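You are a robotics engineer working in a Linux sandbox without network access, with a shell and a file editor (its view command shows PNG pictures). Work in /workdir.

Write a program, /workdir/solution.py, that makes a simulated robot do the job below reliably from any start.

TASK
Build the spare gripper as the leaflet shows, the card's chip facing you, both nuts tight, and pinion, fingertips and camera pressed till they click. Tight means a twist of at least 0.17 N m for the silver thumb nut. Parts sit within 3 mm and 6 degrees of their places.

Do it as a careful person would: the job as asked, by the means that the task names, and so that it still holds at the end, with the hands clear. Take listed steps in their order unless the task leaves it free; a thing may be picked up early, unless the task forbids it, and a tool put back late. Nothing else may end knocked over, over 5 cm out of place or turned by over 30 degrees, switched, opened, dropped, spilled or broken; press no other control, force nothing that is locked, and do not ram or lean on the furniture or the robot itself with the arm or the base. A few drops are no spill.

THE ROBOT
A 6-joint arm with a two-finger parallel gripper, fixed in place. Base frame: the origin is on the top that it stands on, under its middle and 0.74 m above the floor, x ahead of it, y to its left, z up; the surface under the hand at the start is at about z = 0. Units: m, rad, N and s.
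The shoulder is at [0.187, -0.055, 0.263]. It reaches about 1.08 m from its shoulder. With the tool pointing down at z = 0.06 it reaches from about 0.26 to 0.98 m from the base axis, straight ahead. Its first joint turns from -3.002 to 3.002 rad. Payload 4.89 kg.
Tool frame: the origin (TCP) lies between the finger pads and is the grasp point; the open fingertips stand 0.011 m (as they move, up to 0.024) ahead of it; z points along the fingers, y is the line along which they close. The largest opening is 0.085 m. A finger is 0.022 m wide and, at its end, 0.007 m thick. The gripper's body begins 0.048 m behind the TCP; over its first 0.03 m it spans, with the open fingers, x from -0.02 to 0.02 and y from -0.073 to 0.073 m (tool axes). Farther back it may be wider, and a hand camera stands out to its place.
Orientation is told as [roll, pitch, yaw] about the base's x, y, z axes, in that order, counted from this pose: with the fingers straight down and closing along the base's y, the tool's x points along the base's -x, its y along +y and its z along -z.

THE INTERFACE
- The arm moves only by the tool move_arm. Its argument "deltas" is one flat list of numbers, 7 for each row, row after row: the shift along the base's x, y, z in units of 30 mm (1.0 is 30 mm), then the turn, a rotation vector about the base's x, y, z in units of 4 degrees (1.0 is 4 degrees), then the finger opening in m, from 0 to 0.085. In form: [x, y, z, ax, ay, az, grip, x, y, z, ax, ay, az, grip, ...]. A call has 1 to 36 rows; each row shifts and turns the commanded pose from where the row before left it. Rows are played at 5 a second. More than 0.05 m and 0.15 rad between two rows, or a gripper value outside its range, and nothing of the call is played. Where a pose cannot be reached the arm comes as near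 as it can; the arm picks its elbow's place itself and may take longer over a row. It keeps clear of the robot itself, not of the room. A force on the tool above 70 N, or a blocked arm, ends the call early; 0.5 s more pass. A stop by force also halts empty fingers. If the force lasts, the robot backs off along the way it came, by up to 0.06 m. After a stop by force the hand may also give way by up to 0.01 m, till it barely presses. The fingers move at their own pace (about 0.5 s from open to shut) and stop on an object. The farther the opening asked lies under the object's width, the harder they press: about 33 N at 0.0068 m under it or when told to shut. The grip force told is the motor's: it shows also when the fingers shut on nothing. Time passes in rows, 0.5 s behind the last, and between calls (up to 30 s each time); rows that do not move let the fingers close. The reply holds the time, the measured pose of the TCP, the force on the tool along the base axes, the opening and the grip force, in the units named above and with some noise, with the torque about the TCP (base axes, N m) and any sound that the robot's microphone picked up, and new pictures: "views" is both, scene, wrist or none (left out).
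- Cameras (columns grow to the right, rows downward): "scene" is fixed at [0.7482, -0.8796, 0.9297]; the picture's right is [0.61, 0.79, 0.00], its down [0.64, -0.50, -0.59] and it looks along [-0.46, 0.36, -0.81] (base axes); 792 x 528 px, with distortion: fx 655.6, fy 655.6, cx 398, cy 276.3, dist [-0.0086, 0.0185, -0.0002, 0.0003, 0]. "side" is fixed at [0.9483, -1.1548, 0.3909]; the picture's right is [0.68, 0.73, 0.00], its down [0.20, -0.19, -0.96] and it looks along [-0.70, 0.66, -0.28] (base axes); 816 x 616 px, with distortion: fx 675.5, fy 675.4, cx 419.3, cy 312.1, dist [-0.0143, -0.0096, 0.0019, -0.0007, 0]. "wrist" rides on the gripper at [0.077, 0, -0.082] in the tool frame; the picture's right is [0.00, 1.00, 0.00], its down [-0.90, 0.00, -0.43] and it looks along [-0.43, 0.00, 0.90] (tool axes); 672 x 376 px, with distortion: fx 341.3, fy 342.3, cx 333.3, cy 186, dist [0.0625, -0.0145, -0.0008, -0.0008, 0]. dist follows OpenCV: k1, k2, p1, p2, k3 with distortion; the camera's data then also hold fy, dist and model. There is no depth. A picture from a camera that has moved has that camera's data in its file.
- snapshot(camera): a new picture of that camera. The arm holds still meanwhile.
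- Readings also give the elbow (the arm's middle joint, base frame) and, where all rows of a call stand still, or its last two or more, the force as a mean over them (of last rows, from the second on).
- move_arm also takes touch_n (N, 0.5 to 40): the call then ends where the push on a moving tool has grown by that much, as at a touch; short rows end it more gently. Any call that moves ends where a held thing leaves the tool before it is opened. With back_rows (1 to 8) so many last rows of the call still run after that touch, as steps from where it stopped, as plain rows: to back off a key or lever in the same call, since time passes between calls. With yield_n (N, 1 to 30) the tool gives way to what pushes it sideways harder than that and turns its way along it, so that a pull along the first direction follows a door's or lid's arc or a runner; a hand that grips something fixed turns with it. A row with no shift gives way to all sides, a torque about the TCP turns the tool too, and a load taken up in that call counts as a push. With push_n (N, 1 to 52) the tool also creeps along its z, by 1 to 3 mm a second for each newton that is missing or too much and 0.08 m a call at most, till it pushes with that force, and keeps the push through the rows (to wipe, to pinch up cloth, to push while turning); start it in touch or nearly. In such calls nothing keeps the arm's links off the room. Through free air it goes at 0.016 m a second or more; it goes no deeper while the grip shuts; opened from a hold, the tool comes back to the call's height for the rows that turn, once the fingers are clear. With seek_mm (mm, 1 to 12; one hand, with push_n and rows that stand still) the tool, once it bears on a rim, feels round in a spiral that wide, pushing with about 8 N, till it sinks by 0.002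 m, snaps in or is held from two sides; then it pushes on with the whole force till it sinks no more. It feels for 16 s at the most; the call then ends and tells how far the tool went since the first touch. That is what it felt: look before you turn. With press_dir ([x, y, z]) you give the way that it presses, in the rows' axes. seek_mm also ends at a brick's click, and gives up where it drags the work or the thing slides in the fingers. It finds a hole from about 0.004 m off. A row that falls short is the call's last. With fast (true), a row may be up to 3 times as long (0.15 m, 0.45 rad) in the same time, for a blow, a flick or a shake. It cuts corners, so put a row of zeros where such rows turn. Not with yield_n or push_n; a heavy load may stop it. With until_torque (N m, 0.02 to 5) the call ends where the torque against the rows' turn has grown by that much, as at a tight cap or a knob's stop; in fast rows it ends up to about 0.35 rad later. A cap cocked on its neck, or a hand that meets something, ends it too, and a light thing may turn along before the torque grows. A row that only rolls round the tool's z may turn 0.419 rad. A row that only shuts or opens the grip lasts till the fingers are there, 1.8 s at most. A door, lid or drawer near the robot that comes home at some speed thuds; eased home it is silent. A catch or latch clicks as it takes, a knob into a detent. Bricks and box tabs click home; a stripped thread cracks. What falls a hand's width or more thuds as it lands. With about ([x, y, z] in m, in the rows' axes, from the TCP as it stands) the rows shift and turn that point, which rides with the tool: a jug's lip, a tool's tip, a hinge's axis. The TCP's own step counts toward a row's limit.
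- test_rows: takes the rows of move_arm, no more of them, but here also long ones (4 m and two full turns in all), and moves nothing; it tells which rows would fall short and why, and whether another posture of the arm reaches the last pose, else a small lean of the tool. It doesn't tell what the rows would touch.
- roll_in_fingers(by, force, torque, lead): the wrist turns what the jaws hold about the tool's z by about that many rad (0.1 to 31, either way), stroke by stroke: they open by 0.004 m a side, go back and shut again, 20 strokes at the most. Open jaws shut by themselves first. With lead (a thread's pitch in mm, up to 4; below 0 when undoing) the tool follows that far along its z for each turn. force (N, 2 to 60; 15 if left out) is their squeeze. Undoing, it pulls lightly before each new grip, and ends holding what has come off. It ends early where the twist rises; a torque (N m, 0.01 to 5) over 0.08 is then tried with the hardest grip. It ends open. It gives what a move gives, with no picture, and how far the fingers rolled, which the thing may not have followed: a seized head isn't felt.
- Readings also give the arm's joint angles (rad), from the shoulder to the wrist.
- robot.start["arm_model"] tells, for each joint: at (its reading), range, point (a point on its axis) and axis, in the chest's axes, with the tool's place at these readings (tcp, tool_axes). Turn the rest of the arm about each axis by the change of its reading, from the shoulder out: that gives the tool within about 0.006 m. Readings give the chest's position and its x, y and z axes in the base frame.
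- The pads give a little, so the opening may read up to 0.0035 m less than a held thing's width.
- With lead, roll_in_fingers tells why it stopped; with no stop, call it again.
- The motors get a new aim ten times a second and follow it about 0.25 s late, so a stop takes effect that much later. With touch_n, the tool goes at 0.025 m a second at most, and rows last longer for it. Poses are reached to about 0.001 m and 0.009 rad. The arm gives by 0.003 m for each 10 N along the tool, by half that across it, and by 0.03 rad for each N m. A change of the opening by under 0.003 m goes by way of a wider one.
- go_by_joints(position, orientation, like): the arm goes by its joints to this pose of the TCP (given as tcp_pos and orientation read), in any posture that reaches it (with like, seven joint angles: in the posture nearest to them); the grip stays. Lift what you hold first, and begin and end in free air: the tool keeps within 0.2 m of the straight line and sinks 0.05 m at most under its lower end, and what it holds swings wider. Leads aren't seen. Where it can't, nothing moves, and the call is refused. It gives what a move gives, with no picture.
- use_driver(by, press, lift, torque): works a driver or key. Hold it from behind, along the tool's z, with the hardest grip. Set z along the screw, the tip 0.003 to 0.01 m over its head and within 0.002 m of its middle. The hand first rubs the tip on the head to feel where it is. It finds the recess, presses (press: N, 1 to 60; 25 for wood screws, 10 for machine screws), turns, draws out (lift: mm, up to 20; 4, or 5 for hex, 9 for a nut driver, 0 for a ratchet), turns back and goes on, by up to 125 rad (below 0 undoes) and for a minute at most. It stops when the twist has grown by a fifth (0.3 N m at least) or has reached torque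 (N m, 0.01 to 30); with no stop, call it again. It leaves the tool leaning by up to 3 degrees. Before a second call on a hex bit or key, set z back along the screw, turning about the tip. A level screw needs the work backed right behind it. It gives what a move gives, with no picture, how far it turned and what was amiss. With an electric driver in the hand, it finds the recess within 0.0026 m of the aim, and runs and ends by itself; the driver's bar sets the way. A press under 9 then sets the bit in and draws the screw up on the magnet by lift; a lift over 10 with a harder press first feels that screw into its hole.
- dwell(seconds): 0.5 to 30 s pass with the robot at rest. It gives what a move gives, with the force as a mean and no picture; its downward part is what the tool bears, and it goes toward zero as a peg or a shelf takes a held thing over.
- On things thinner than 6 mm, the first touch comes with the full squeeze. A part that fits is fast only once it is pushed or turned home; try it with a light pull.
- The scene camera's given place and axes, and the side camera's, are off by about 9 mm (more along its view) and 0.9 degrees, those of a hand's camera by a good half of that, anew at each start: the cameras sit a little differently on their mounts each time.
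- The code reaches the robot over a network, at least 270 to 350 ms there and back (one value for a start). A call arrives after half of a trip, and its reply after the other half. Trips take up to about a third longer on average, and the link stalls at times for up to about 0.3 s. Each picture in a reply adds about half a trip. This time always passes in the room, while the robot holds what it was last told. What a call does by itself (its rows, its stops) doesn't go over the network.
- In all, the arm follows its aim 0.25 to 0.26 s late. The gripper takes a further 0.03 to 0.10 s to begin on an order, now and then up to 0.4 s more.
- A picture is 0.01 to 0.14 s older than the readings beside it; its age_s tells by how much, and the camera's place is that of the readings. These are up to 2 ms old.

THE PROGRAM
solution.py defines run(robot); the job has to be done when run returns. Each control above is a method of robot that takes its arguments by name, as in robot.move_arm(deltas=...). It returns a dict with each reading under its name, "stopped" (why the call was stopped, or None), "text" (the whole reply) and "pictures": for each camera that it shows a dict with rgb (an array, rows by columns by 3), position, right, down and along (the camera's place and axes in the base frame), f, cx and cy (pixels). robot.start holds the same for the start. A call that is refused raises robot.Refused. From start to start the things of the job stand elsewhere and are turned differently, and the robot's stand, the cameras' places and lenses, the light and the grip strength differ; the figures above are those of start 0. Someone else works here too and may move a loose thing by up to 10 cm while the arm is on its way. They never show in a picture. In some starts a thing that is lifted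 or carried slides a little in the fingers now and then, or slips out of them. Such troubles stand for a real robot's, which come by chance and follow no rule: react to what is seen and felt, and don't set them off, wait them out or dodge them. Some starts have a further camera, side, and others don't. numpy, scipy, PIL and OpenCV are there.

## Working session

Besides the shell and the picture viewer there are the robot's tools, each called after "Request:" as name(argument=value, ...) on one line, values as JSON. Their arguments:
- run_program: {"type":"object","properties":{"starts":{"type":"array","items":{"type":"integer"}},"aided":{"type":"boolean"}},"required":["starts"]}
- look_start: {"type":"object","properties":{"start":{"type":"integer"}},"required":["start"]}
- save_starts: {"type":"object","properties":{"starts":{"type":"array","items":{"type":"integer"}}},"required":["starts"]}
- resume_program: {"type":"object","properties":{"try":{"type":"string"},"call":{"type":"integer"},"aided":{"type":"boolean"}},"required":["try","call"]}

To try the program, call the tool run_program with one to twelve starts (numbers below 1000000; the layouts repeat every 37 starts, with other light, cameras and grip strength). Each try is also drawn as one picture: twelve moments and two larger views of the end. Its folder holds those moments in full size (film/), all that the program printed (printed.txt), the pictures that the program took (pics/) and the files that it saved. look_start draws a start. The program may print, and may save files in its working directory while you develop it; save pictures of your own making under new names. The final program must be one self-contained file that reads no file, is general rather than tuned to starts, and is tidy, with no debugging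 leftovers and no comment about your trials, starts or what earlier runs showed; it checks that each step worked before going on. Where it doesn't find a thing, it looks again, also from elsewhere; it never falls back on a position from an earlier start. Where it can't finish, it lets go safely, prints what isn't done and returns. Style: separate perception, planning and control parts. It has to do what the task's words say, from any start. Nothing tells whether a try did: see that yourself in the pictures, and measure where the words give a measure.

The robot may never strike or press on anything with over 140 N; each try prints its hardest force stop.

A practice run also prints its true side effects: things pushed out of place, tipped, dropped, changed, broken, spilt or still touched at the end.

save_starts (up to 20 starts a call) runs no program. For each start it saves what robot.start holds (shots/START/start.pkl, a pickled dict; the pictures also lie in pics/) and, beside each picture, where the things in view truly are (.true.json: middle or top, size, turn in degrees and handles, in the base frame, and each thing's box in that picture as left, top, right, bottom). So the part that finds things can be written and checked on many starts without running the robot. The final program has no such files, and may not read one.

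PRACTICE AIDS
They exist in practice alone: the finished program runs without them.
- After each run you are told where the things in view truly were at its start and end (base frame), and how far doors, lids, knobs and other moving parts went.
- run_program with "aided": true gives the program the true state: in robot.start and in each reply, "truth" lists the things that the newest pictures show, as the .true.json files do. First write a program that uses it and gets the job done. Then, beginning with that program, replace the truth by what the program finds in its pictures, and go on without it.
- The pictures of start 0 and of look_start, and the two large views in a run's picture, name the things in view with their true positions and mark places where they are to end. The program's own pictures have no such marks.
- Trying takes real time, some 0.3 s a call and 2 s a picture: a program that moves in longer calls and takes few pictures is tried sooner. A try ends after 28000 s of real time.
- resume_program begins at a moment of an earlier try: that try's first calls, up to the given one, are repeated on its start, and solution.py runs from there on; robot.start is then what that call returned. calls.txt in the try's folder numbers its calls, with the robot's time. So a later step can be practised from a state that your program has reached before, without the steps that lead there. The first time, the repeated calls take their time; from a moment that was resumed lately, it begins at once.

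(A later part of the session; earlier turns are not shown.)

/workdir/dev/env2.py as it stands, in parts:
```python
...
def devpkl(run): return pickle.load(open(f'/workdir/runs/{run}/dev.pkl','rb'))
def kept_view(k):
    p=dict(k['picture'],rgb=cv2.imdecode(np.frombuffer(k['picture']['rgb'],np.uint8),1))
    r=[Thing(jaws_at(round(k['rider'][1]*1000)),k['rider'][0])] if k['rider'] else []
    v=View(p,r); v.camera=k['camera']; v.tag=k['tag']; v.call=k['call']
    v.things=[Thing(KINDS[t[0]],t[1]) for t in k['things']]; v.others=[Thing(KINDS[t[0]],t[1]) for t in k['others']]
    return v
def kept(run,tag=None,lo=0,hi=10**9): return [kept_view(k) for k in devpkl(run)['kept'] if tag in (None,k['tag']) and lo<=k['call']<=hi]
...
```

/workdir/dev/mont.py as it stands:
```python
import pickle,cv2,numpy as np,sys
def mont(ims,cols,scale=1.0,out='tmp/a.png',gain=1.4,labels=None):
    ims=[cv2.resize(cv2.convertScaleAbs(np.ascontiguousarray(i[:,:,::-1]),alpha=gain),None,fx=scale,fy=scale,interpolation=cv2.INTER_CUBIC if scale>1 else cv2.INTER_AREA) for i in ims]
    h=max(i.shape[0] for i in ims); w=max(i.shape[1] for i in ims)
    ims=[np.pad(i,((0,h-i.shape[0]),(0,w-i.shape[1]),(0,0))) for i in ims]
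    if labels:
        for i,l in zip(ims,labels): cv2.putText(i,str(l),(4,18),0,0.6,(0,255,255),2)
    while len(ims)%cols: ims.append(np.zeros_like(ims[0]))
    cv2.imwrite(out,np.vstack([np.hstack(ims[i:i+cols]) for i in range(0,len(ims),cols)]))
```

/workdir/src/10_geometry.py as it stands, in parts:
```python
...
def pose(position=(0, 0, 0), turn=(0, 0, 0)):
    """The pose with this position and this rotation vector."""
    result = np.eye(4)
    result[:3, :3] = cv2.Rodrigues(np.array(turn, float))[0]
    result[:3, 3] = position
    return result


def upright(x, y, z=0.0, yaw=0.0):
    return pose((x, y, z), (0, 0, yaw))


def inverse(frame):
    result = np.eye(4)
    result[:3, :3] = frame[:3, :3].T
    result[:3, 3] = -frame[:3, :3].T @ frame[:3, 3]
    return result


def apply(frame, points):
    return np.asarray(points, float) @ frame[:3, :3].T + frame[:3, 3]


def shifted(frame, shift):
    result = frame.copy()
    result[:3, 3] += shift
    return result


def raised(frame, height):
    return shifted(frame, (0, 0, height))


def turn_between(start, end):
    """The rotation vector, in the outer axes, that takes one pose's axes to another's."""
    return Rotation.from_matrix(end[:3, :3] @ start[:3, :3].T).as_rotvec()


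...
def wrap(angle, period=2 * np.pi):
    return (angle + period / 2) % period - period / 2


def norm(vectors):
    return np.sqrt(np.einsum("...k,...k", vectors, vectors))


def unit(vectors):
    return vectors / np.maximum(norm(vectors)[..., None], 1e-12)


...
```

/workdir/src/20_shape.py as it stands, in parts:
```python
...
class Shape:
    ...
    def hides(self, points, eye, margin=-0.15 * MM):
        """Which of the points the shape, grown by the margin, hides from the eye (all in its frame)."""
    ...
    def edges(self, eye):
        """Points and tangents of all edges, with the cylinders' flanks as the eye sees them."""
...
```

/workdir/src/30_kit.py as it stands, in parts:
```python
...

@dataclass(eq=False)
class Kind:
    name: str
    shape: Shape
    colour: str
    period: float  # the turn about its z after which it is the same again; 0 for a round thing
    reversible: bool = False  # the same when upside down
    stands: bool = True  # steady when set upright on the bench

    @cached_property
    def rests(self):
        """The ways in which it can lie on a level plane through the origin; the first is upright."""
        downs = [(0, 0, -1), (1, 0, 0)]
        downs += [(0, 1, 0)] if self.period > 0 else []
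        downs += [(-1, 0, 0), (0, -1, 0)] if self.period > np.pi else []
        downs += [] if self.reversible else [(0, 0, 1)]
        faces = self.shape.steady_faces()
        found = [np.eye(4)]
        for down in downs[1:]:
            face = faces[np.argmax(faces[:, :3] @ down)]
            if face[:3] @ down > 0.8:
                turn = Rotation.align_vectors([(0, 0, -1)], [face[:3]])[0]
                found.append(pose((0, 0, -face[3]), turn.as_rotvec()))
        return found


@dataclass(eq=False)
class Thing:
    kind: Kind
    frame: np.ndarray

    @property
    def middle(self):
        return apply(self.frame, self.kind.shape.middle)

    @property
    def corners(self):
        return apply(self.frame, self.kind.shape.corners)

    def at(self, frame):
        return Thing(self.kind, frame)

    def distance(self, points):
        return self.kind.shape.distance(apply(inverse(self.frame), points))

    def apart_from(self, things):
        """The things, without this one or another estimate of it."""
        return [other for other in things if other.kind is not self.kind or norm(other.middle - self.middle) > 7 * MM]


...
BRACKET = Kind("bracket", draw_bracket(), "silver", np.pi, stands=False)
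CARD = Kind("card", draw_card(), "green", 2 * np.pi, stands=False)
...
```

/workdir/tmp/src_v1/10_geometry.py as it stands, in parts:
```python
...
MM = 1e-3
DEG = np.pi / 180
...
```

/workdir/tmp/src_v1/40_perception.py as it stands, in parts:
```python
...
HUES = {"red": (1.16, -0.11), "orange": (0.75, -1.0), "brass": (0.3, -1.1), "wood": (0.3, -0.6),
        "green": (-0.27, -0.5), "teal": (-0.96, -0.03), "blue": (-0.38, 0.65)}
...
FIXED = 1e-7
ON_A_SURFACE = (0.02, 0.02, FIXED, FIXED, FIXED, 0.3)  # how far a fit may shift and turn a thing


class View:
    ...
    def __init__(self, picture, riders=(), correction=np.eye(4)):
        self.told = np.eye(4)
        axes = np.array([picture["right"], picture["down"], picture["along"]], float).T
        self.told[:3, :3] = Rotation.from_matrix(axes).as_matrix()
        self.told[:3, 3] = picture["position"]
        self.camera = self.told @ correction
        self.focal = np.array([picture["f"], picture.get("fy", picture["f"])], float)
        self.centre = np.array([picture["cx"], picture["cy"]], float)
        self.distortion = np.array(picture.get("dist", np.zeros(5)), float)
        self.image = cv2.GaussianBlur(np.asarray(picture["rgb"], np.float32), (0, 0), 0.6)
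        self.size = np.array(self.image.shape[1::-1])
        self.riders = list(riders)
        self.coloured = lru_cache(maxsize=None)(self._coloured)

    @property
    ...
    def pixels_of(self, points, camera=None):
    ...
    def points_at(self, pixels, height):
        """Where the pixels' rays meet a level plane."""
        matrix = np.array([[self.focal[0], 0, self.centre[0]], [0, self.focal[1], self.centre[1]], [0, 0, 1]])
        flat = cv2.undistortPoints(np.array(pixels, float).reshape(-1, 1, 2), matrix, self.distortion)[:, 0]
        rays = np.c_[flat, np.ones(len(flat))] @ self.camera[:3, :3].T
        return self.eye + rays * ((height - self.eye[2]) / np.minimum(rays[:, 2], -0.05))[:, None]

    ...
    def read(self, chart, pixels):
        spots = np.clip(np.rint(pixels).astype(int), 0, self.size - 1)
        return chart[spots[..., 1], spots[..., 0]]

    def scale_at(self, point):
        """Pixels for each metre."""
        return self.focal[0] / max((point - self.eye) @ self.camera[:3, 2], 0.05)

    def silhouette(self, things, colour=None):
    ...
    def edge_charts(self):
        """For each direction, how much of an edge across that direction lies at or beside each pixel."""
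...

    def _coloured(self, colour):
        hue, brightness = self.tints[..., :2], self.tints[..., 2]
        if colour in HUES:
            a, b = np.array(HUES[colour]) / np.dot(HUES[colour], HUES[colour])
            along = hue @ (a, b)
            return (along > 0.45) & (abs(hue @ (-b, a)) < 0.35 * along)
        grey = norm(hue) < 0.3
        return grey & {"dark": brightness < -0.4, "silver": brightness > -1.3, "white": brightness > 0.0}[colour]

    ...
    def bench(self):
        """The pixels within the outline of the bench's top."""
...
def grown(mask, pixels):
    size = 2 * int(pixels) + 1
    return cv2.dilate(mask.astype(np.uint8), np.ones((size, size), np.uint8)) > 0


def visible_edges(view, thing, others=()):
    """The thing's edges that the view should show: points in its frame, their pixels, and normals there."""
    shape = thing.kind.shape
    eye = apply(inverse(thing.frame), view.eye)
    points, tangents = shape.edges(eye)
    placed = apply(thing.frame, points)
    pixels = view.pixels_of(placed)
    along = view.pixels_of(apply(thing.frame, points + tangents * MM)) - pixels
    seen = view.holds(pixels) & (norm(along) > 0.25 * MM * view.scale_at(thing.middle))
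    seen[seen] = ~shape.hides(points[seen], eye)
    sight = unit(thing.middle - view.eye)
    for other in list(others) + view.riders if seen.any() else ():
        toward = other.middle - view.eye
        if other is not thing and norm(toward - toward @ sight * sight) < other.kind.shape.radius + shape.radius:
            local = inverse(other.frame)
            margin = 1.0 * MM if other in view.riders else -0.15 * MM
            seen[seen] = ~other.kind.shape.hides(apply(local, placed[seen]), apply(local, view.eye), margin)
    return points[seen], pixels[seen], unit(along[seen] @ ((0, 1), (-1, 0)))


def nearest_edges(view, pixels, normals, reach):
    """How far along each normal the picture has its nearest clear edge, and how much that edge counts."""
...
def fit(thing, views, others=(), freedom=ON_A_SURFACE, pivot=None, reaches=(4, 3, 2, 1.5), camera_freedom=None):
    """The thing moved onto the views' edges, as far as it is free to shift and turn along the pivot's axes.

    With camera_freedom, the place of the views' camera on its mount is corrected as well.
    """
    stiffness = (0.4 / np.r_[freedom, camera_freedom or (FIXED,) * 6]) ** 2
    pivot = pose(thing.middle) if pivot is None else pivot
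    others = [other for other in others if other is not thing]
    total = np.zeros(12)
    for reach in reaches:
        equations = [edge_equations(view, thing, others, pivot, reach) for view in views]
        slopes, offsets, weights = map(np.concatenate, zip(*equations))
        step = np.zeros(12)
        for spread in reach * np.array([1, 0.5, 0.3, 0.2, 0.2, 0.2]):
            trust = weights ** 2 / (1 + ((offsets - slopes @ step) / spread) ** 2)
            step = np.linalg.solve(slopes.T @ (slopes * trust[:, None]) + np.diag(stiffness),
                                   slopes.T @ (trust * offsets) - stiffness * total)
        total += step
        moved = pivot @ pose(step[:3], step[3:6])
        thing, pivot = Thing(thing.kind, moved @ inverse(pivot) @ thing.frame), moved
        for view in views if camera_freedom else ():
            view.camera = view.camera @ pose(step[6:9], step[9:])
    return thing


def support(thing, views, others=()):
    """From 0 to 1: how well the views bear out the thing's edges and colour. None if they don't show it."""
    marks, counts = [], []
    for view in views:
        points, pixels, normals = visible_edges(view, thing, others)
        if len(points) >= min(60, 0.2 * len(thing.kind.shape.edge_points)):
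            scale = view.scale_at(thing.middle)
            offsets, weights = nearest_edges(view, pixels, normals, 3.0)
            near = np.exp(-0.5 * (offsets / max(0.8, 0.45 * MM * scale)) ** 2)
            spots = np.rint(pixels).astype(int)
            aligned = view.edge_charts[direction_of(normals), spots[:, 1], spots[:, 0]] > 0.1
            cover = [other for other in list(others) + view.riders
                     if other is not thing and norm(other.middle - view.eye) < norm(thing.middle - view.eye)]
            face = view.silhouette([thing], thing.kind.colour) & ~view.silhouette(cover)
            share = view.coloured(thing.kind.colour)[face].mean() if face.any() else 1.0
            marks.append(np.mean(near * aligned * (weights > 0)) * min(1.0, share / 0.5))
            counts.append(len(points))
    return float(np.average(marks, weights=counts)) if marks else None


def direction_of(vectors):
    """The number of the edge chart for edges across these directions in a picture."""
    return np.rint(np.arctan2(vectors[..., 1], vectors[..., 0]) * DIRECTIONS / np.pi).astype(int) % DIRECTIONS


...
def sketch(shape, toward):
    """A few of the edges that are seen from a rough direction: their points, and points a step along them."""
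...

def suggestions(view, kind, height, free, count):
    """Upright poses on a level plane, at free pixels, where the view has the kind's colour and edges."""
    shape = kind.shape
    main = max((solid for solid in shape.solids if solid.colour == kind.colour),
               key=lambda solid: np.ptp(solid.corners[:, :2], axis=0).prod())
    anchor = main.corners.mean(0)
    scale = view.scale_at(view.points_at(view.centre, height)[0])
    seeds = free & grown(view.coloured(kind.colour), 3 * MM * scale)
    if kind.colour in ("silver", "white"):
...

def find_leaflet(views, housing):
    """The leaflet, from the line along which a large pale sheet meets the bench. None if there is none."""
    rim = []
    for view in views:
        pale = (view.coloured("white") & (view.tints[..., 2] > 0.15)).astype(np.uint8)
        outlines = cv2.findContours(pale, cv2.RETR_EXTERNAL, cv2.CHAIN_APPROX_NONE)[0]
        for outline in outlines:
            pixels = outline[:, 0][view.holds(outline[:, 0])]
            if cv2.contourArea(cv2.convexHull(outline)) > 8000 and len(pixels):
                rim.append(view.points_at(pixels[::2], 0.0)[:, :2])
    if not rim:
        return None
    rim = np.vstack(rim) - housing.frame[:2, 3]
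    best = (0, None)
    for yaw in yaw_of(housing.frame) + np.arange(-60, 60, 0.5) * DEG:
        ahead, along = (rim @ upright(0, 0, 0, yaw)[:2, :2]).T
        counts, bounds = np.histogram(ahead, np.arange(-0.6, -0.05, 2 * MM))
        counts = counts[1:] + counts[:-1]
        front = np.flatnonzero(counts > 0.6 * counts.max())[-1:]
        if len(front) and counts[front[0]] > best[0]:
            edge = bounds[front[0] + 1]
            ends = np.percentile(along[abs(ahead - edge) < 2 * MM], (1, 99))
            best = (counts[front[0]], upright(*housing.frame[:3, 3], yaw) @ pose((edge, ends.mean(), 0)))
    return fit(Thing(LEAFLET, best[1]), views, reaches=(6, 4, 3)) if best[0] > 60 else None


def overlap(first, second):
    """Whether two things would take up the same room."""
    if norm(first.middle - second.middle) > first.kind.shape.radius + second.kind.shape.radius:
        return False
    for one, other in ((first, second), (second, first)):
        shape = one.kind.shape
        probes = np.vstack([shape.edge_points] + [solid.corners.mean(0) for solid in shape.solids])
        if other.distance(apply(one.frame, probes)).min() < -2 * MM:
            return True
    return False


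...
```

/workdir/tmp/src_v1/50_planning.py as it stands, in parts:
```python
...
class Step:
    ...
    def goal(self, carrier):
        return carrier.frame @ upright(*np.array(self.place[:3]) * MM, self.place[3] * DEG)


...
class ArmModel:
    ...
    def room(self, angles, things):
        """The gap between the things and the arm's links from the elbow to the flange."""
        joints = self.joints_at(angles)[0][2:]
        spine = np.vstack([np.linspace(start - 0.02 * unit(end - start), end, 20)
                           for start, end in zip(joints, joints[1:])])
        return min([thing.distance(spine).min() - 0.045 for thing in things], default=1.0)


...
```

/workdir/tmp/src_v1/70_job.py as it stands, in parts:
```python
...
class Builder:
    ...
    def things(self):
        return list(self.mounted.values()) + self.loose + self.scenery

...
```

```bash
cd /workdir && cat > tmp/a.py <<'E'
exec(open('dev/env2.py').read())
np.set_printoptions(precision=2)
for run in ('015_start6','014_start0','015_start9'):
    rows=[]
    for k in devpkl(run)['kept']:
        v=kept_view(k); plain=v.image[v.smooth]; b=np.median(plain[plain[:,1]>0.6*np.percentile(plain[:,1],80)],axis=0)
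        rows.append((np.log(b[0]/b[1]),np.log(b[2]/b[1]),b[1],k['call']))
    r=np.array(rows); m=np.median(r,0); print(run,len(r),m[:3],'pct',np.percentile(r[:,:3],[0,5,95,100],axis=0).T.round(2).tolist())
    print([(int(x[3]),round(x[0],2),round(x[1],2),int(x[2])) for x in r if norm(x[:2]-m[:2])>0.05][:14])
E
export OMP_NUM_THREADS=1 OPENBLAS_NUM_THREADS=1; timeout 250 python3 tmp/a.py
```

```text
015_start6 133 [ -0.04   0.03 140.94] pct [[-0.17, -0.06, -0.02, 0.09], [-0.0, 0.02, 0.03, 0.03], [109.03, 119.15, 159.0, 167.56]]
[(97, np.float64(-0.17), np.float64(0.02), 116), (389, np.float64(0.09), np.float64(0.01), 147)]
014_start0 80 [ -0.11   0.04 114.85] pct [[-0.17, -0.12, -0.08, -0.05], [0.01, 0.03, 0.04, 0.04], [89.59, 96.36, 130.04, 134.53]]
[(120, np.float64(-0.17), np.float64(0.02), 98), (339, np.float64(-0.05), np.float64(0.03), 105), (358, np.float64(-0.05), np.float64(0.03), 109)]
015_start9 127 [ -0.03  -0.03 146.14] pct [[-0.09, -0.05, -0.02, 0.0], [-0.04, -0.04, -0.03, -0.02], [121.71, 130.37, 165.06, 176.7]]
[(35, np.float64(-0.09), np.float64(-0.03), 122)]
```

```bash
cd /workdir
python3 - <<'E'
p='src/40_perception.py'; s=open(p).read()
s=s.replace("        self.coloured = lru_cache(maxsize=None)(self._coloured)\n","        self.masks = {}\n")
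s=s.replace('''    def _coloured(self, colour):
        hue,''','''    def coloured(self, colour):
        if colour not in self.masks:
            self.masks[colour] = self._coloured(colour)
        return self.masks[colour]

    def _coloured(self, colour):
        hue,''')
s=s.replace('''ON_A_SURFACE = (0.02, 0.02, FIXED, FIXED, FIXED, 0.3)  # how far a fit may shift and turn a thing
''','''
# How far a fit may shift a thing along its pivot's axes, and turn it about them.
ON_A_SURFACE = (0.02, 0.02, FIXED, FIXED, FIXED, 0.3)
ANYHOW = (0.01, 0.01, 0.01, 0.3, 0.3, 0.3)
ON_ITS_SEAT = (0.3 * MM, 0.3 * MM, 2 * MM, 0.01, 0.01, 0.02)
ON_ITS_RUNNER = (0.3 * MM, 5 * MM, 0.1 * MM, 0.003, 0.003, 0.005)
HELD_FAST = (0.3 * MM, 0.3 * MM, 0.3 * MM, 0.003, 0.003, 0.005)
BETWEEN_THE_PADS = (0.5 * MM, 0.3 * MM, 2 * MM, 0.003, 0.05, 0.005)
CAMERA_PLAY = (0.006, 0.006, 0.006, 0.01, 0.01, 0.01)
''')
s=s.replace('''    for other in list(others) + view.riders if seen.any() else ():
        toward = other.middle - view.eye
        if other is not thing and norm(toward - toward @ sight * sight) < other.kind.shape.radius + shape.radius:''','''    for other in list(others) + view.riders if seen.any() else ():
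        toward = other.middle - view.eye
        if norm(toward - toward @ sight * sight) < other.kind.shape.radius + shape.radius:''')
s=s.replace("    others = [other for other in others if other is not thing]\n    total","    others = thing.apart_from(others)\n    total")
s=s.replace("thing, pivot = Thing(thing.kind, moved @ inverse(pivot) @ thing.frame), moved","thing, pivot = thing.at(moved @ inverse(pivot) @ thing.frame), moved")
a=s.index('def support('); b=s.index('def direction_of')
s=s[:a]+'''def edge_marks(view, thing, others):
    """From 0 to 1 for each edge point that the view should show: how well it bears out that edge and the colour."""
    others = thing.apart_from(others)
    points, pixels, normals = visible_edges(view, thing, others)
    if len(points) < min(60, 0.2 * len(thing.kind.shape.edge_points)):
        return np.zeros(0)
    offsets, weights = nearest_edges(view, pixels, normals, 3.0)
    near = np.exp(-0.5 * (offsets / max(0.8, 0.45 * MM * view.scale_at(thing.middle))) ** 2)
    spots = np.rint(pixels).astype(int)
    aligned = view.edge_charts[direction_of(normals), spots[:, 1], spots[:, 0]] > 0.1
    face = view.silhouette([thing], thing.kind.colour)
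    share = view.coloured(thing.kind.colour)[face].mean() if face.any() else 1.0
    if share < 0.5:
        cover = [other for other in others + view.riders
                 if norm(other.middle - view.eye) < norm(thing.middle - view.eye)]
        face &= ~view.silhouette(cover)
        share = view.coloured(thing.kind.colour)[face].mean() if face.any() else 1.0
    return near * aligned * (weights > 0) * min(1.0, share / 0.5)


def support(thing, views, others=(), unseen=0.0):
    """The mean mark of the thing's edges, or the given value if the views can't show it."""
    marks = np.concatenate([edge_marks(view, thing, others) for view in views] + [[]])
    return float(marks.mean()) if len(marks) else unseen


def likeliest(guesses, views, others=()):
    """Of several poses of one thing, the one that accounts for the most edges and claims the fewest in vain."""
    return max(guesses, key=lambda guess: sum((edge_marks(view, guess, others) - 0.4).sum() for view in views))


'''+s[b:]
a=s.index('def suggestions('); b=s.index('def find_leaflet')
s=s[:a]+'''@dataclass
class Zone:
    """A round patch of the bench."""
    middle: np.ndarray
    radius: float

    def holds(self, points):
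        return norm(points[..., :2] - self.middle[:2]) < self.radius


def suggestions(view, kind, rest, zone, free, count):
    """Poses with the given rest, in the zone and at free pixels, where the view has the kind's colour and edges."""
    shape = kind.shape
    main = max((solid for solid in shape.solids if solid.colour == kind.colour),
               key=lambda solid: np.ptp(solid.corners[:, :2], axis=0).prod())
    anchor = apply(rest, main.corners.mean(0))
    centred = shifted(rest, -anchor)
    scale = view.scale_at(view.points_at(view.centre, anchor[2])[0])
    seeds = free & grown(view.coloured(kind.colour), (8 if kind is CARD else 3) * MM * scale)
    if kind.colour in ("silver", "white"):
        seeds &= grown(view.steepness > 5 * view.grain, 7 * MM * scale)
    seeds = np.argwhere(seeds[::2, ::2])[:, ::-1] * 2
    seeds = seeds[zone.holds(view.points_at(seeds, anchor[2]))] if len(seeds) else seeds
    period = kind.period if abs(rest[2, 2]) > 0.99 else 2 * np.pi
    turn = min(12 * DEG, 3.0 / (scale * norm(apply(centred, shape.corners)[:, :2]).max()))
    yaws = np.linspace(0, period, int(period / turn) + 1, endpoint=False)
    turned = [upright(0, 0, 0, yaw) @ centred for yaw in yaws]
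    border = 200
    charts = np.pad(view.edge_charts * grown(view.bench, 15), ((0, 0), (border, border), (border, border)))
    strides = np.array([1, charts.shape[2]])
    tiles = (seeds // 56) @ (1, 1000)
    found = []
    for tile in np.unique(tiles):
        spots = seeds[tiles == tile]
        middle = spots.mean(0)
        place = view.points_at(middle, anchor[2])[0]
        for yaw, frame in zip(yaws, turned):
            toward = np.rint(5 * unit(view.eye - place) @ frame[:3, :3]).astype(int)
            pixels, further = view.pixels_of(apply(frame, sketch(shape, tuple(toward))) + place)
            offsets = np.clip(np.rint(pixels - middle).astype(int), -border, border) @ strides
            offsets += direction_of((further - pixels) @ ((0, 1), (-1, 0))) * charts[0].size
            marks = charts.take(((spots + border) @ strides)[:, None] + offsets).mean(1)
            found += [(marks[i], spots[i], yaw) for i in np.argsort(-marks)[:3 if period else 60]]
    chosen = []
    for mark, spot, yaw in sorted(found, key=lambda entry: -entry[0]):
        if mark < 0.1 or len(chosen) == count:
            break
        if all(norm(spot - other) > 8 * MM * scale or abs(wrap(yaw - other_yaw, period or 1)) > 0.5
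               for other, other_yaw in chosen):
            chosen.append((spot, yaw))
    return [Thing(kind, upright(*view.points_at(spot, anchor[2])[0], yaw) @ centred) for spot, yaw in chosen]


def overlap(first, second):
    """Whether two things would take up the same room."""
    if norm(first.middle - second.middle) > first.kind.shape.radius + second.kind.shape.radius:
        return False
    for one, other in ((first, second), (second, first)):
        shape = one.kind.shape
        probes = np.vstack([shape.edge_points] + [solid.corners.mean(0) for solid in shape.solids])
        if other.distance(apply(one.frame, probes)).min() < -2 * MM:
            return True
    return False


def detect(kind, views, known, zone, count=1, rests=(np.eye(4),), least=0.5):
    """Up to so many things of a kind that lie on the bench, clear of the known ones; the surest first."""
    rated = []
    for view in views:
        free = view.bench & ~view.silhouette(list(known) + view.riders)
        for guess in (guess for rest in rests for guess in suggestions(view, kind, rest, zone, free, 2 * count + 2)):
            if any(norm(guess.middle - thing.middle) < 3 * MM and norm(turn_between(guess.frame, thing.frame)) < 0.2
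                   for _, thing in rated):
                continue
            thing = fit(guess, [view], known, reaches=(4, 2))
            if support(thing, [view], known) > 0.7 * least:
                thing = fit(thing, views, known, reaches=(3, 2, 1.5))
                rated.append((support(thing, views, known), thing))
    left = [thing for mark, thing in sorted(rated, key=lambda entry: -entry[0])
            if mark > least and not any(overlap(thing, other) for other in known)]
    found = []
    while left and len(found) < count:
        found.append(likeliest([thing for thing in left if overlap(thing, left[0])], views, known))
        left = [thing for thing in left[1:] if not overlap(thing, found[-1])]
    return found


'''+s[b:]
a=s.index('def overlap(first, second):',s.index('def find_leaflet'))
s=s[:a]+'''def filled_holder(holder, views, known):
    """The holder, the right way round, with the card and the bracket that stand in it."""
    ways = []
    for yaw in (0, np.pi):
        turned = fit(holder.at(holder.frame @ upright(0, 0, 0, yaw)), views, known)
        ways.append([turned] + [Thing(kind, turned.frame @ pose((x * MM, 0, 8 * MM)))
                                for kind, x in ((CARD, -35), (BRACKET, 40))])
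    return max(ways, key=lambda way: sum(support(thing, views, known + way) for thing in way))


def chip_is_opposite(card, views, others=()):
    """Whether the card's chip is on the other side than its pose has it. None if no view shows a face of it."""
    votes = 0.0
    for view in views:
        eye = apply(inverse(card.frame), view.eye)
        greenness = []
        for heights in ((20, 23, 26), (35, 38, 41)):
            points = apply(card.frame, np.array(list(itertools.product((-4, -2, 0, 2, 4), (0,), heights))) * MM)
            pixels = view.pixels_of(points)
            seen = view.holds(pixels)
            for other in card.apart_from(others) + view.riders:
                local = inverse(other.frame)
                seen &= ~other.kind.shape.hides(apply(local, points), apply(local, view.eye), MM)
            if seen.sum() > 4:
                greenness.append(np.median(view.read(view.tints, pixels[seen])[:, :2] @ HUES["green"]))
        frontal = unit(eye - CARD.shape.middle)[1]
        if len(greenness) == 2 and abs(frontal) > 0.3:
            votes += frontal if greenness[0] < 0.5 * greenness[1] else -frontal
    return votes > 0 if votes else None


def find_on_seat(goal, depth, views, others):
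    """A part on its pin or in its socket, however far down it has gone."""
    guesses = [goal.at(raised(goal.frame, lift)) for lift in np.arange(0, depth + 4 * MM, 4 * MM)]
    return likeliest([fit(guess, views, others, ON_ITS_SEAT) for guess in guesses], views, others)


def find_slid(part, view, pivot):
    """A held part, if it has clearly slid down or swung about the pivot between the pads. Else None."""
    stayed = fit(part, [view], freedom=HELD_FAST, pivot=pivot, reaches=(3, 2, 1.5))
    guesses = []
    for drop, swing in itertools.product((-3, 0, 2.5, 5, 7.5), (0, -6, 6, -12, 12)):
        moved = raised(pivot, -drop * MM) @ pose(turn=(0, swing * DEG, 0))
        guess = part.at(moved @ inverse(pivot) @ part.frame)
        guesses.append(fit(guess, [view], freedom=BETWEEN_THE_PADS, pivot=moved, reaches=(5, 3, 1.5)))
    slid = likeliest(guesses, [view])
    is_far = norm(slid.corners - part.corners).max() > 2.5 * MM
    return slid if is_far and support(slid, [view]) > max(0.5, support(stayed, [view]) + 0.15) else None


'''
open(p,'w').write(s)
E
cat > tmp/a.py <<'E'
import glob
_g=glob.glob; glob.glob=lambda p:[f for f in _g(p) if 'src/' not in f or f.split('/')[-1][0]<'5']
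exec(open('dev/env2.py').read())
for run in ('015_start6','014_start0','015_start9'):
  out=[]
  for v in kept(run,'hold'):
    t=v.things[0]; pivot=v.riders[0].frame@pose((0,0,0.018)); t0=time.time()
    st=fit(t,[v],freedom=HELD_FAST,pivot=pivot,reaches=(3,2,1.5))
    sl=find_slid(t,v,pivot)
    s=f"{v.call}:{t.kind.name[:4]}:{support(st,[v]):.2f}"
    if sl:
        c=inverse(pivot)@sl.frame@inverse(t.frame)@pivot
        s+=f" SLID{support(sl,[v]):.2f}{c[:3,3]*1000}{turn_between(np.eye(4),c)[1]/DEG:.1f}"
    out.append(s)
  print(run,round(time.time()-t0,2),' '.join(out))
E
export OMP_NUM_THREADS=1 OPENBLAS_NUM_THREADS=1; timeout 550 python3 tmp/a.py
```

```text
015_start6 0.83 36:moto:0.83 37:moto:0.78 41:moto:0.72 56:pini:0.49 57:pini:0.46 63:pini:0.46 79:spac:0.75 80:spac:0.73 84:spac:0.70 99:spac:0.65 100:spac:0.68 106:spac:0.76 119:roll:0.82 120:roll:0.70 122:roll:0.80 140:roll:0.82 141:roll:0.74 144:roll:0.81 159:end :0.76 160:end :0.80 163:end :0.80 178:end :0.82 179:end :0.83 184:end :0.81 201:rack:0.53 SLID0.93[0.4 0.6 2.3]-10.5 202:rack:0.39 SLID0.91[0.6 0.3 2. ]-10.3 208:rack:0.47 SLID0.92[0.5 0.1 2.2]-12.2 223:rack:0.90 225:rack:0.64 229:rack:0.65 243:cove:0.91 244:cove:0.97 250:cove:0.98 265:thum:0.84 266:thum:0.90 272:thum:0.80 294:thum:0.84 295:thum:0.87 301:thum:0.86 325:brac:0.87 326:brac:0.82 332:brac:0.91 349:card:0.49 350:card:0.55 356:card:0.17 372:fing:0.80 373:fing:0.76 378:fing:0.76 391:fing:0.88 392:fing:0.80 395:fing:0.83 410:fing:0.00 SLID0.72[ 4.3 -0.1 -3.9]-12.4 411:fing:0.00 SLID0.71[ 3.8 -0.3 -4.1]-11.9 414:fing:0.00 SLID0.70[0.4 0.2 2.2]-12.1 430:fing:0.89 431:fing:0.79 434:fing:0.81 452:came:0.85 453:came:0.34 459:came:0.79
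014_start0 0.53 100:spac:0.76 101:spac:0.72 122:roll:0.78 123:roll:0.78 138:roll:0.76 139:roll:0.82 159:end :0.80 160:end :0.82 177:end :0.83 178:end :0.82 197:rack:0.73 198:rack:0.72 220:rack:0.93 222:rack:0.69 237:cove:0.95 238:cove:0.98 254:thum:0.89 255:thum:0.91 278:thum:0.91 279:thum:0.93 299:brac:0.88 300:brac:0.84 318:card:0.52 319:card:0.33 341:fing:0.70 342:fing:0.78 360:fing:0.93 361:fing:0.90 377:fing:0.77 378:fing:0.89 394:fing:0.82 395:fing:0.82
015_start9 1.33 37:moto:0.81 38:moto:0.78 44:moto:0.73 60:pini:0.55 61:pini:0.57 63:pini:0.53 77:spac:0.77 78:spac:0.73 84:spac:0.72 99:spac:0.75 100:spac:0.70 106:spac:0.80 120:roll:0.80 121:roll:0.74 123:roll:0.79 137:roll:0.81 138:roll:0.77 140:roll:0.75 156:end :0.80 157:end :0.77 160:end :0.81 175:end :0.81 176:end :0.85 182:end :0.84 197:rack:0.74 198:rack:0.68 201:rack:0.65 216:rack:0.93 218:rack:0.77 221:rack:0.77 235:cove:0.96 236:cove:0.96 242:cove:0.97 256:thum:0.83 257:thum:0.85 263:thum:0.84 282:thum:0.92 283:thum:0.88 289:thum:0.85 309:brac:0.93 310:brac:0.83 316:brac:0.90 336:fing:0.81 337:fing:0.79 342:fing:0.82 356:fing:0.94 357:fing:0.81 363:fing:0.83 377:fing:0.73 378:fing:0.76 380:fing:0.72 398:fing:0.89 399:fing:0.86 405:fing:0.82 422:came:0.73 423:came:0.56 SLID0.81[-0.6 -0.6  2.1]3.2 429:came:0.41 SLID0.77[-0.5 -0.6  2.5]2.3
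```

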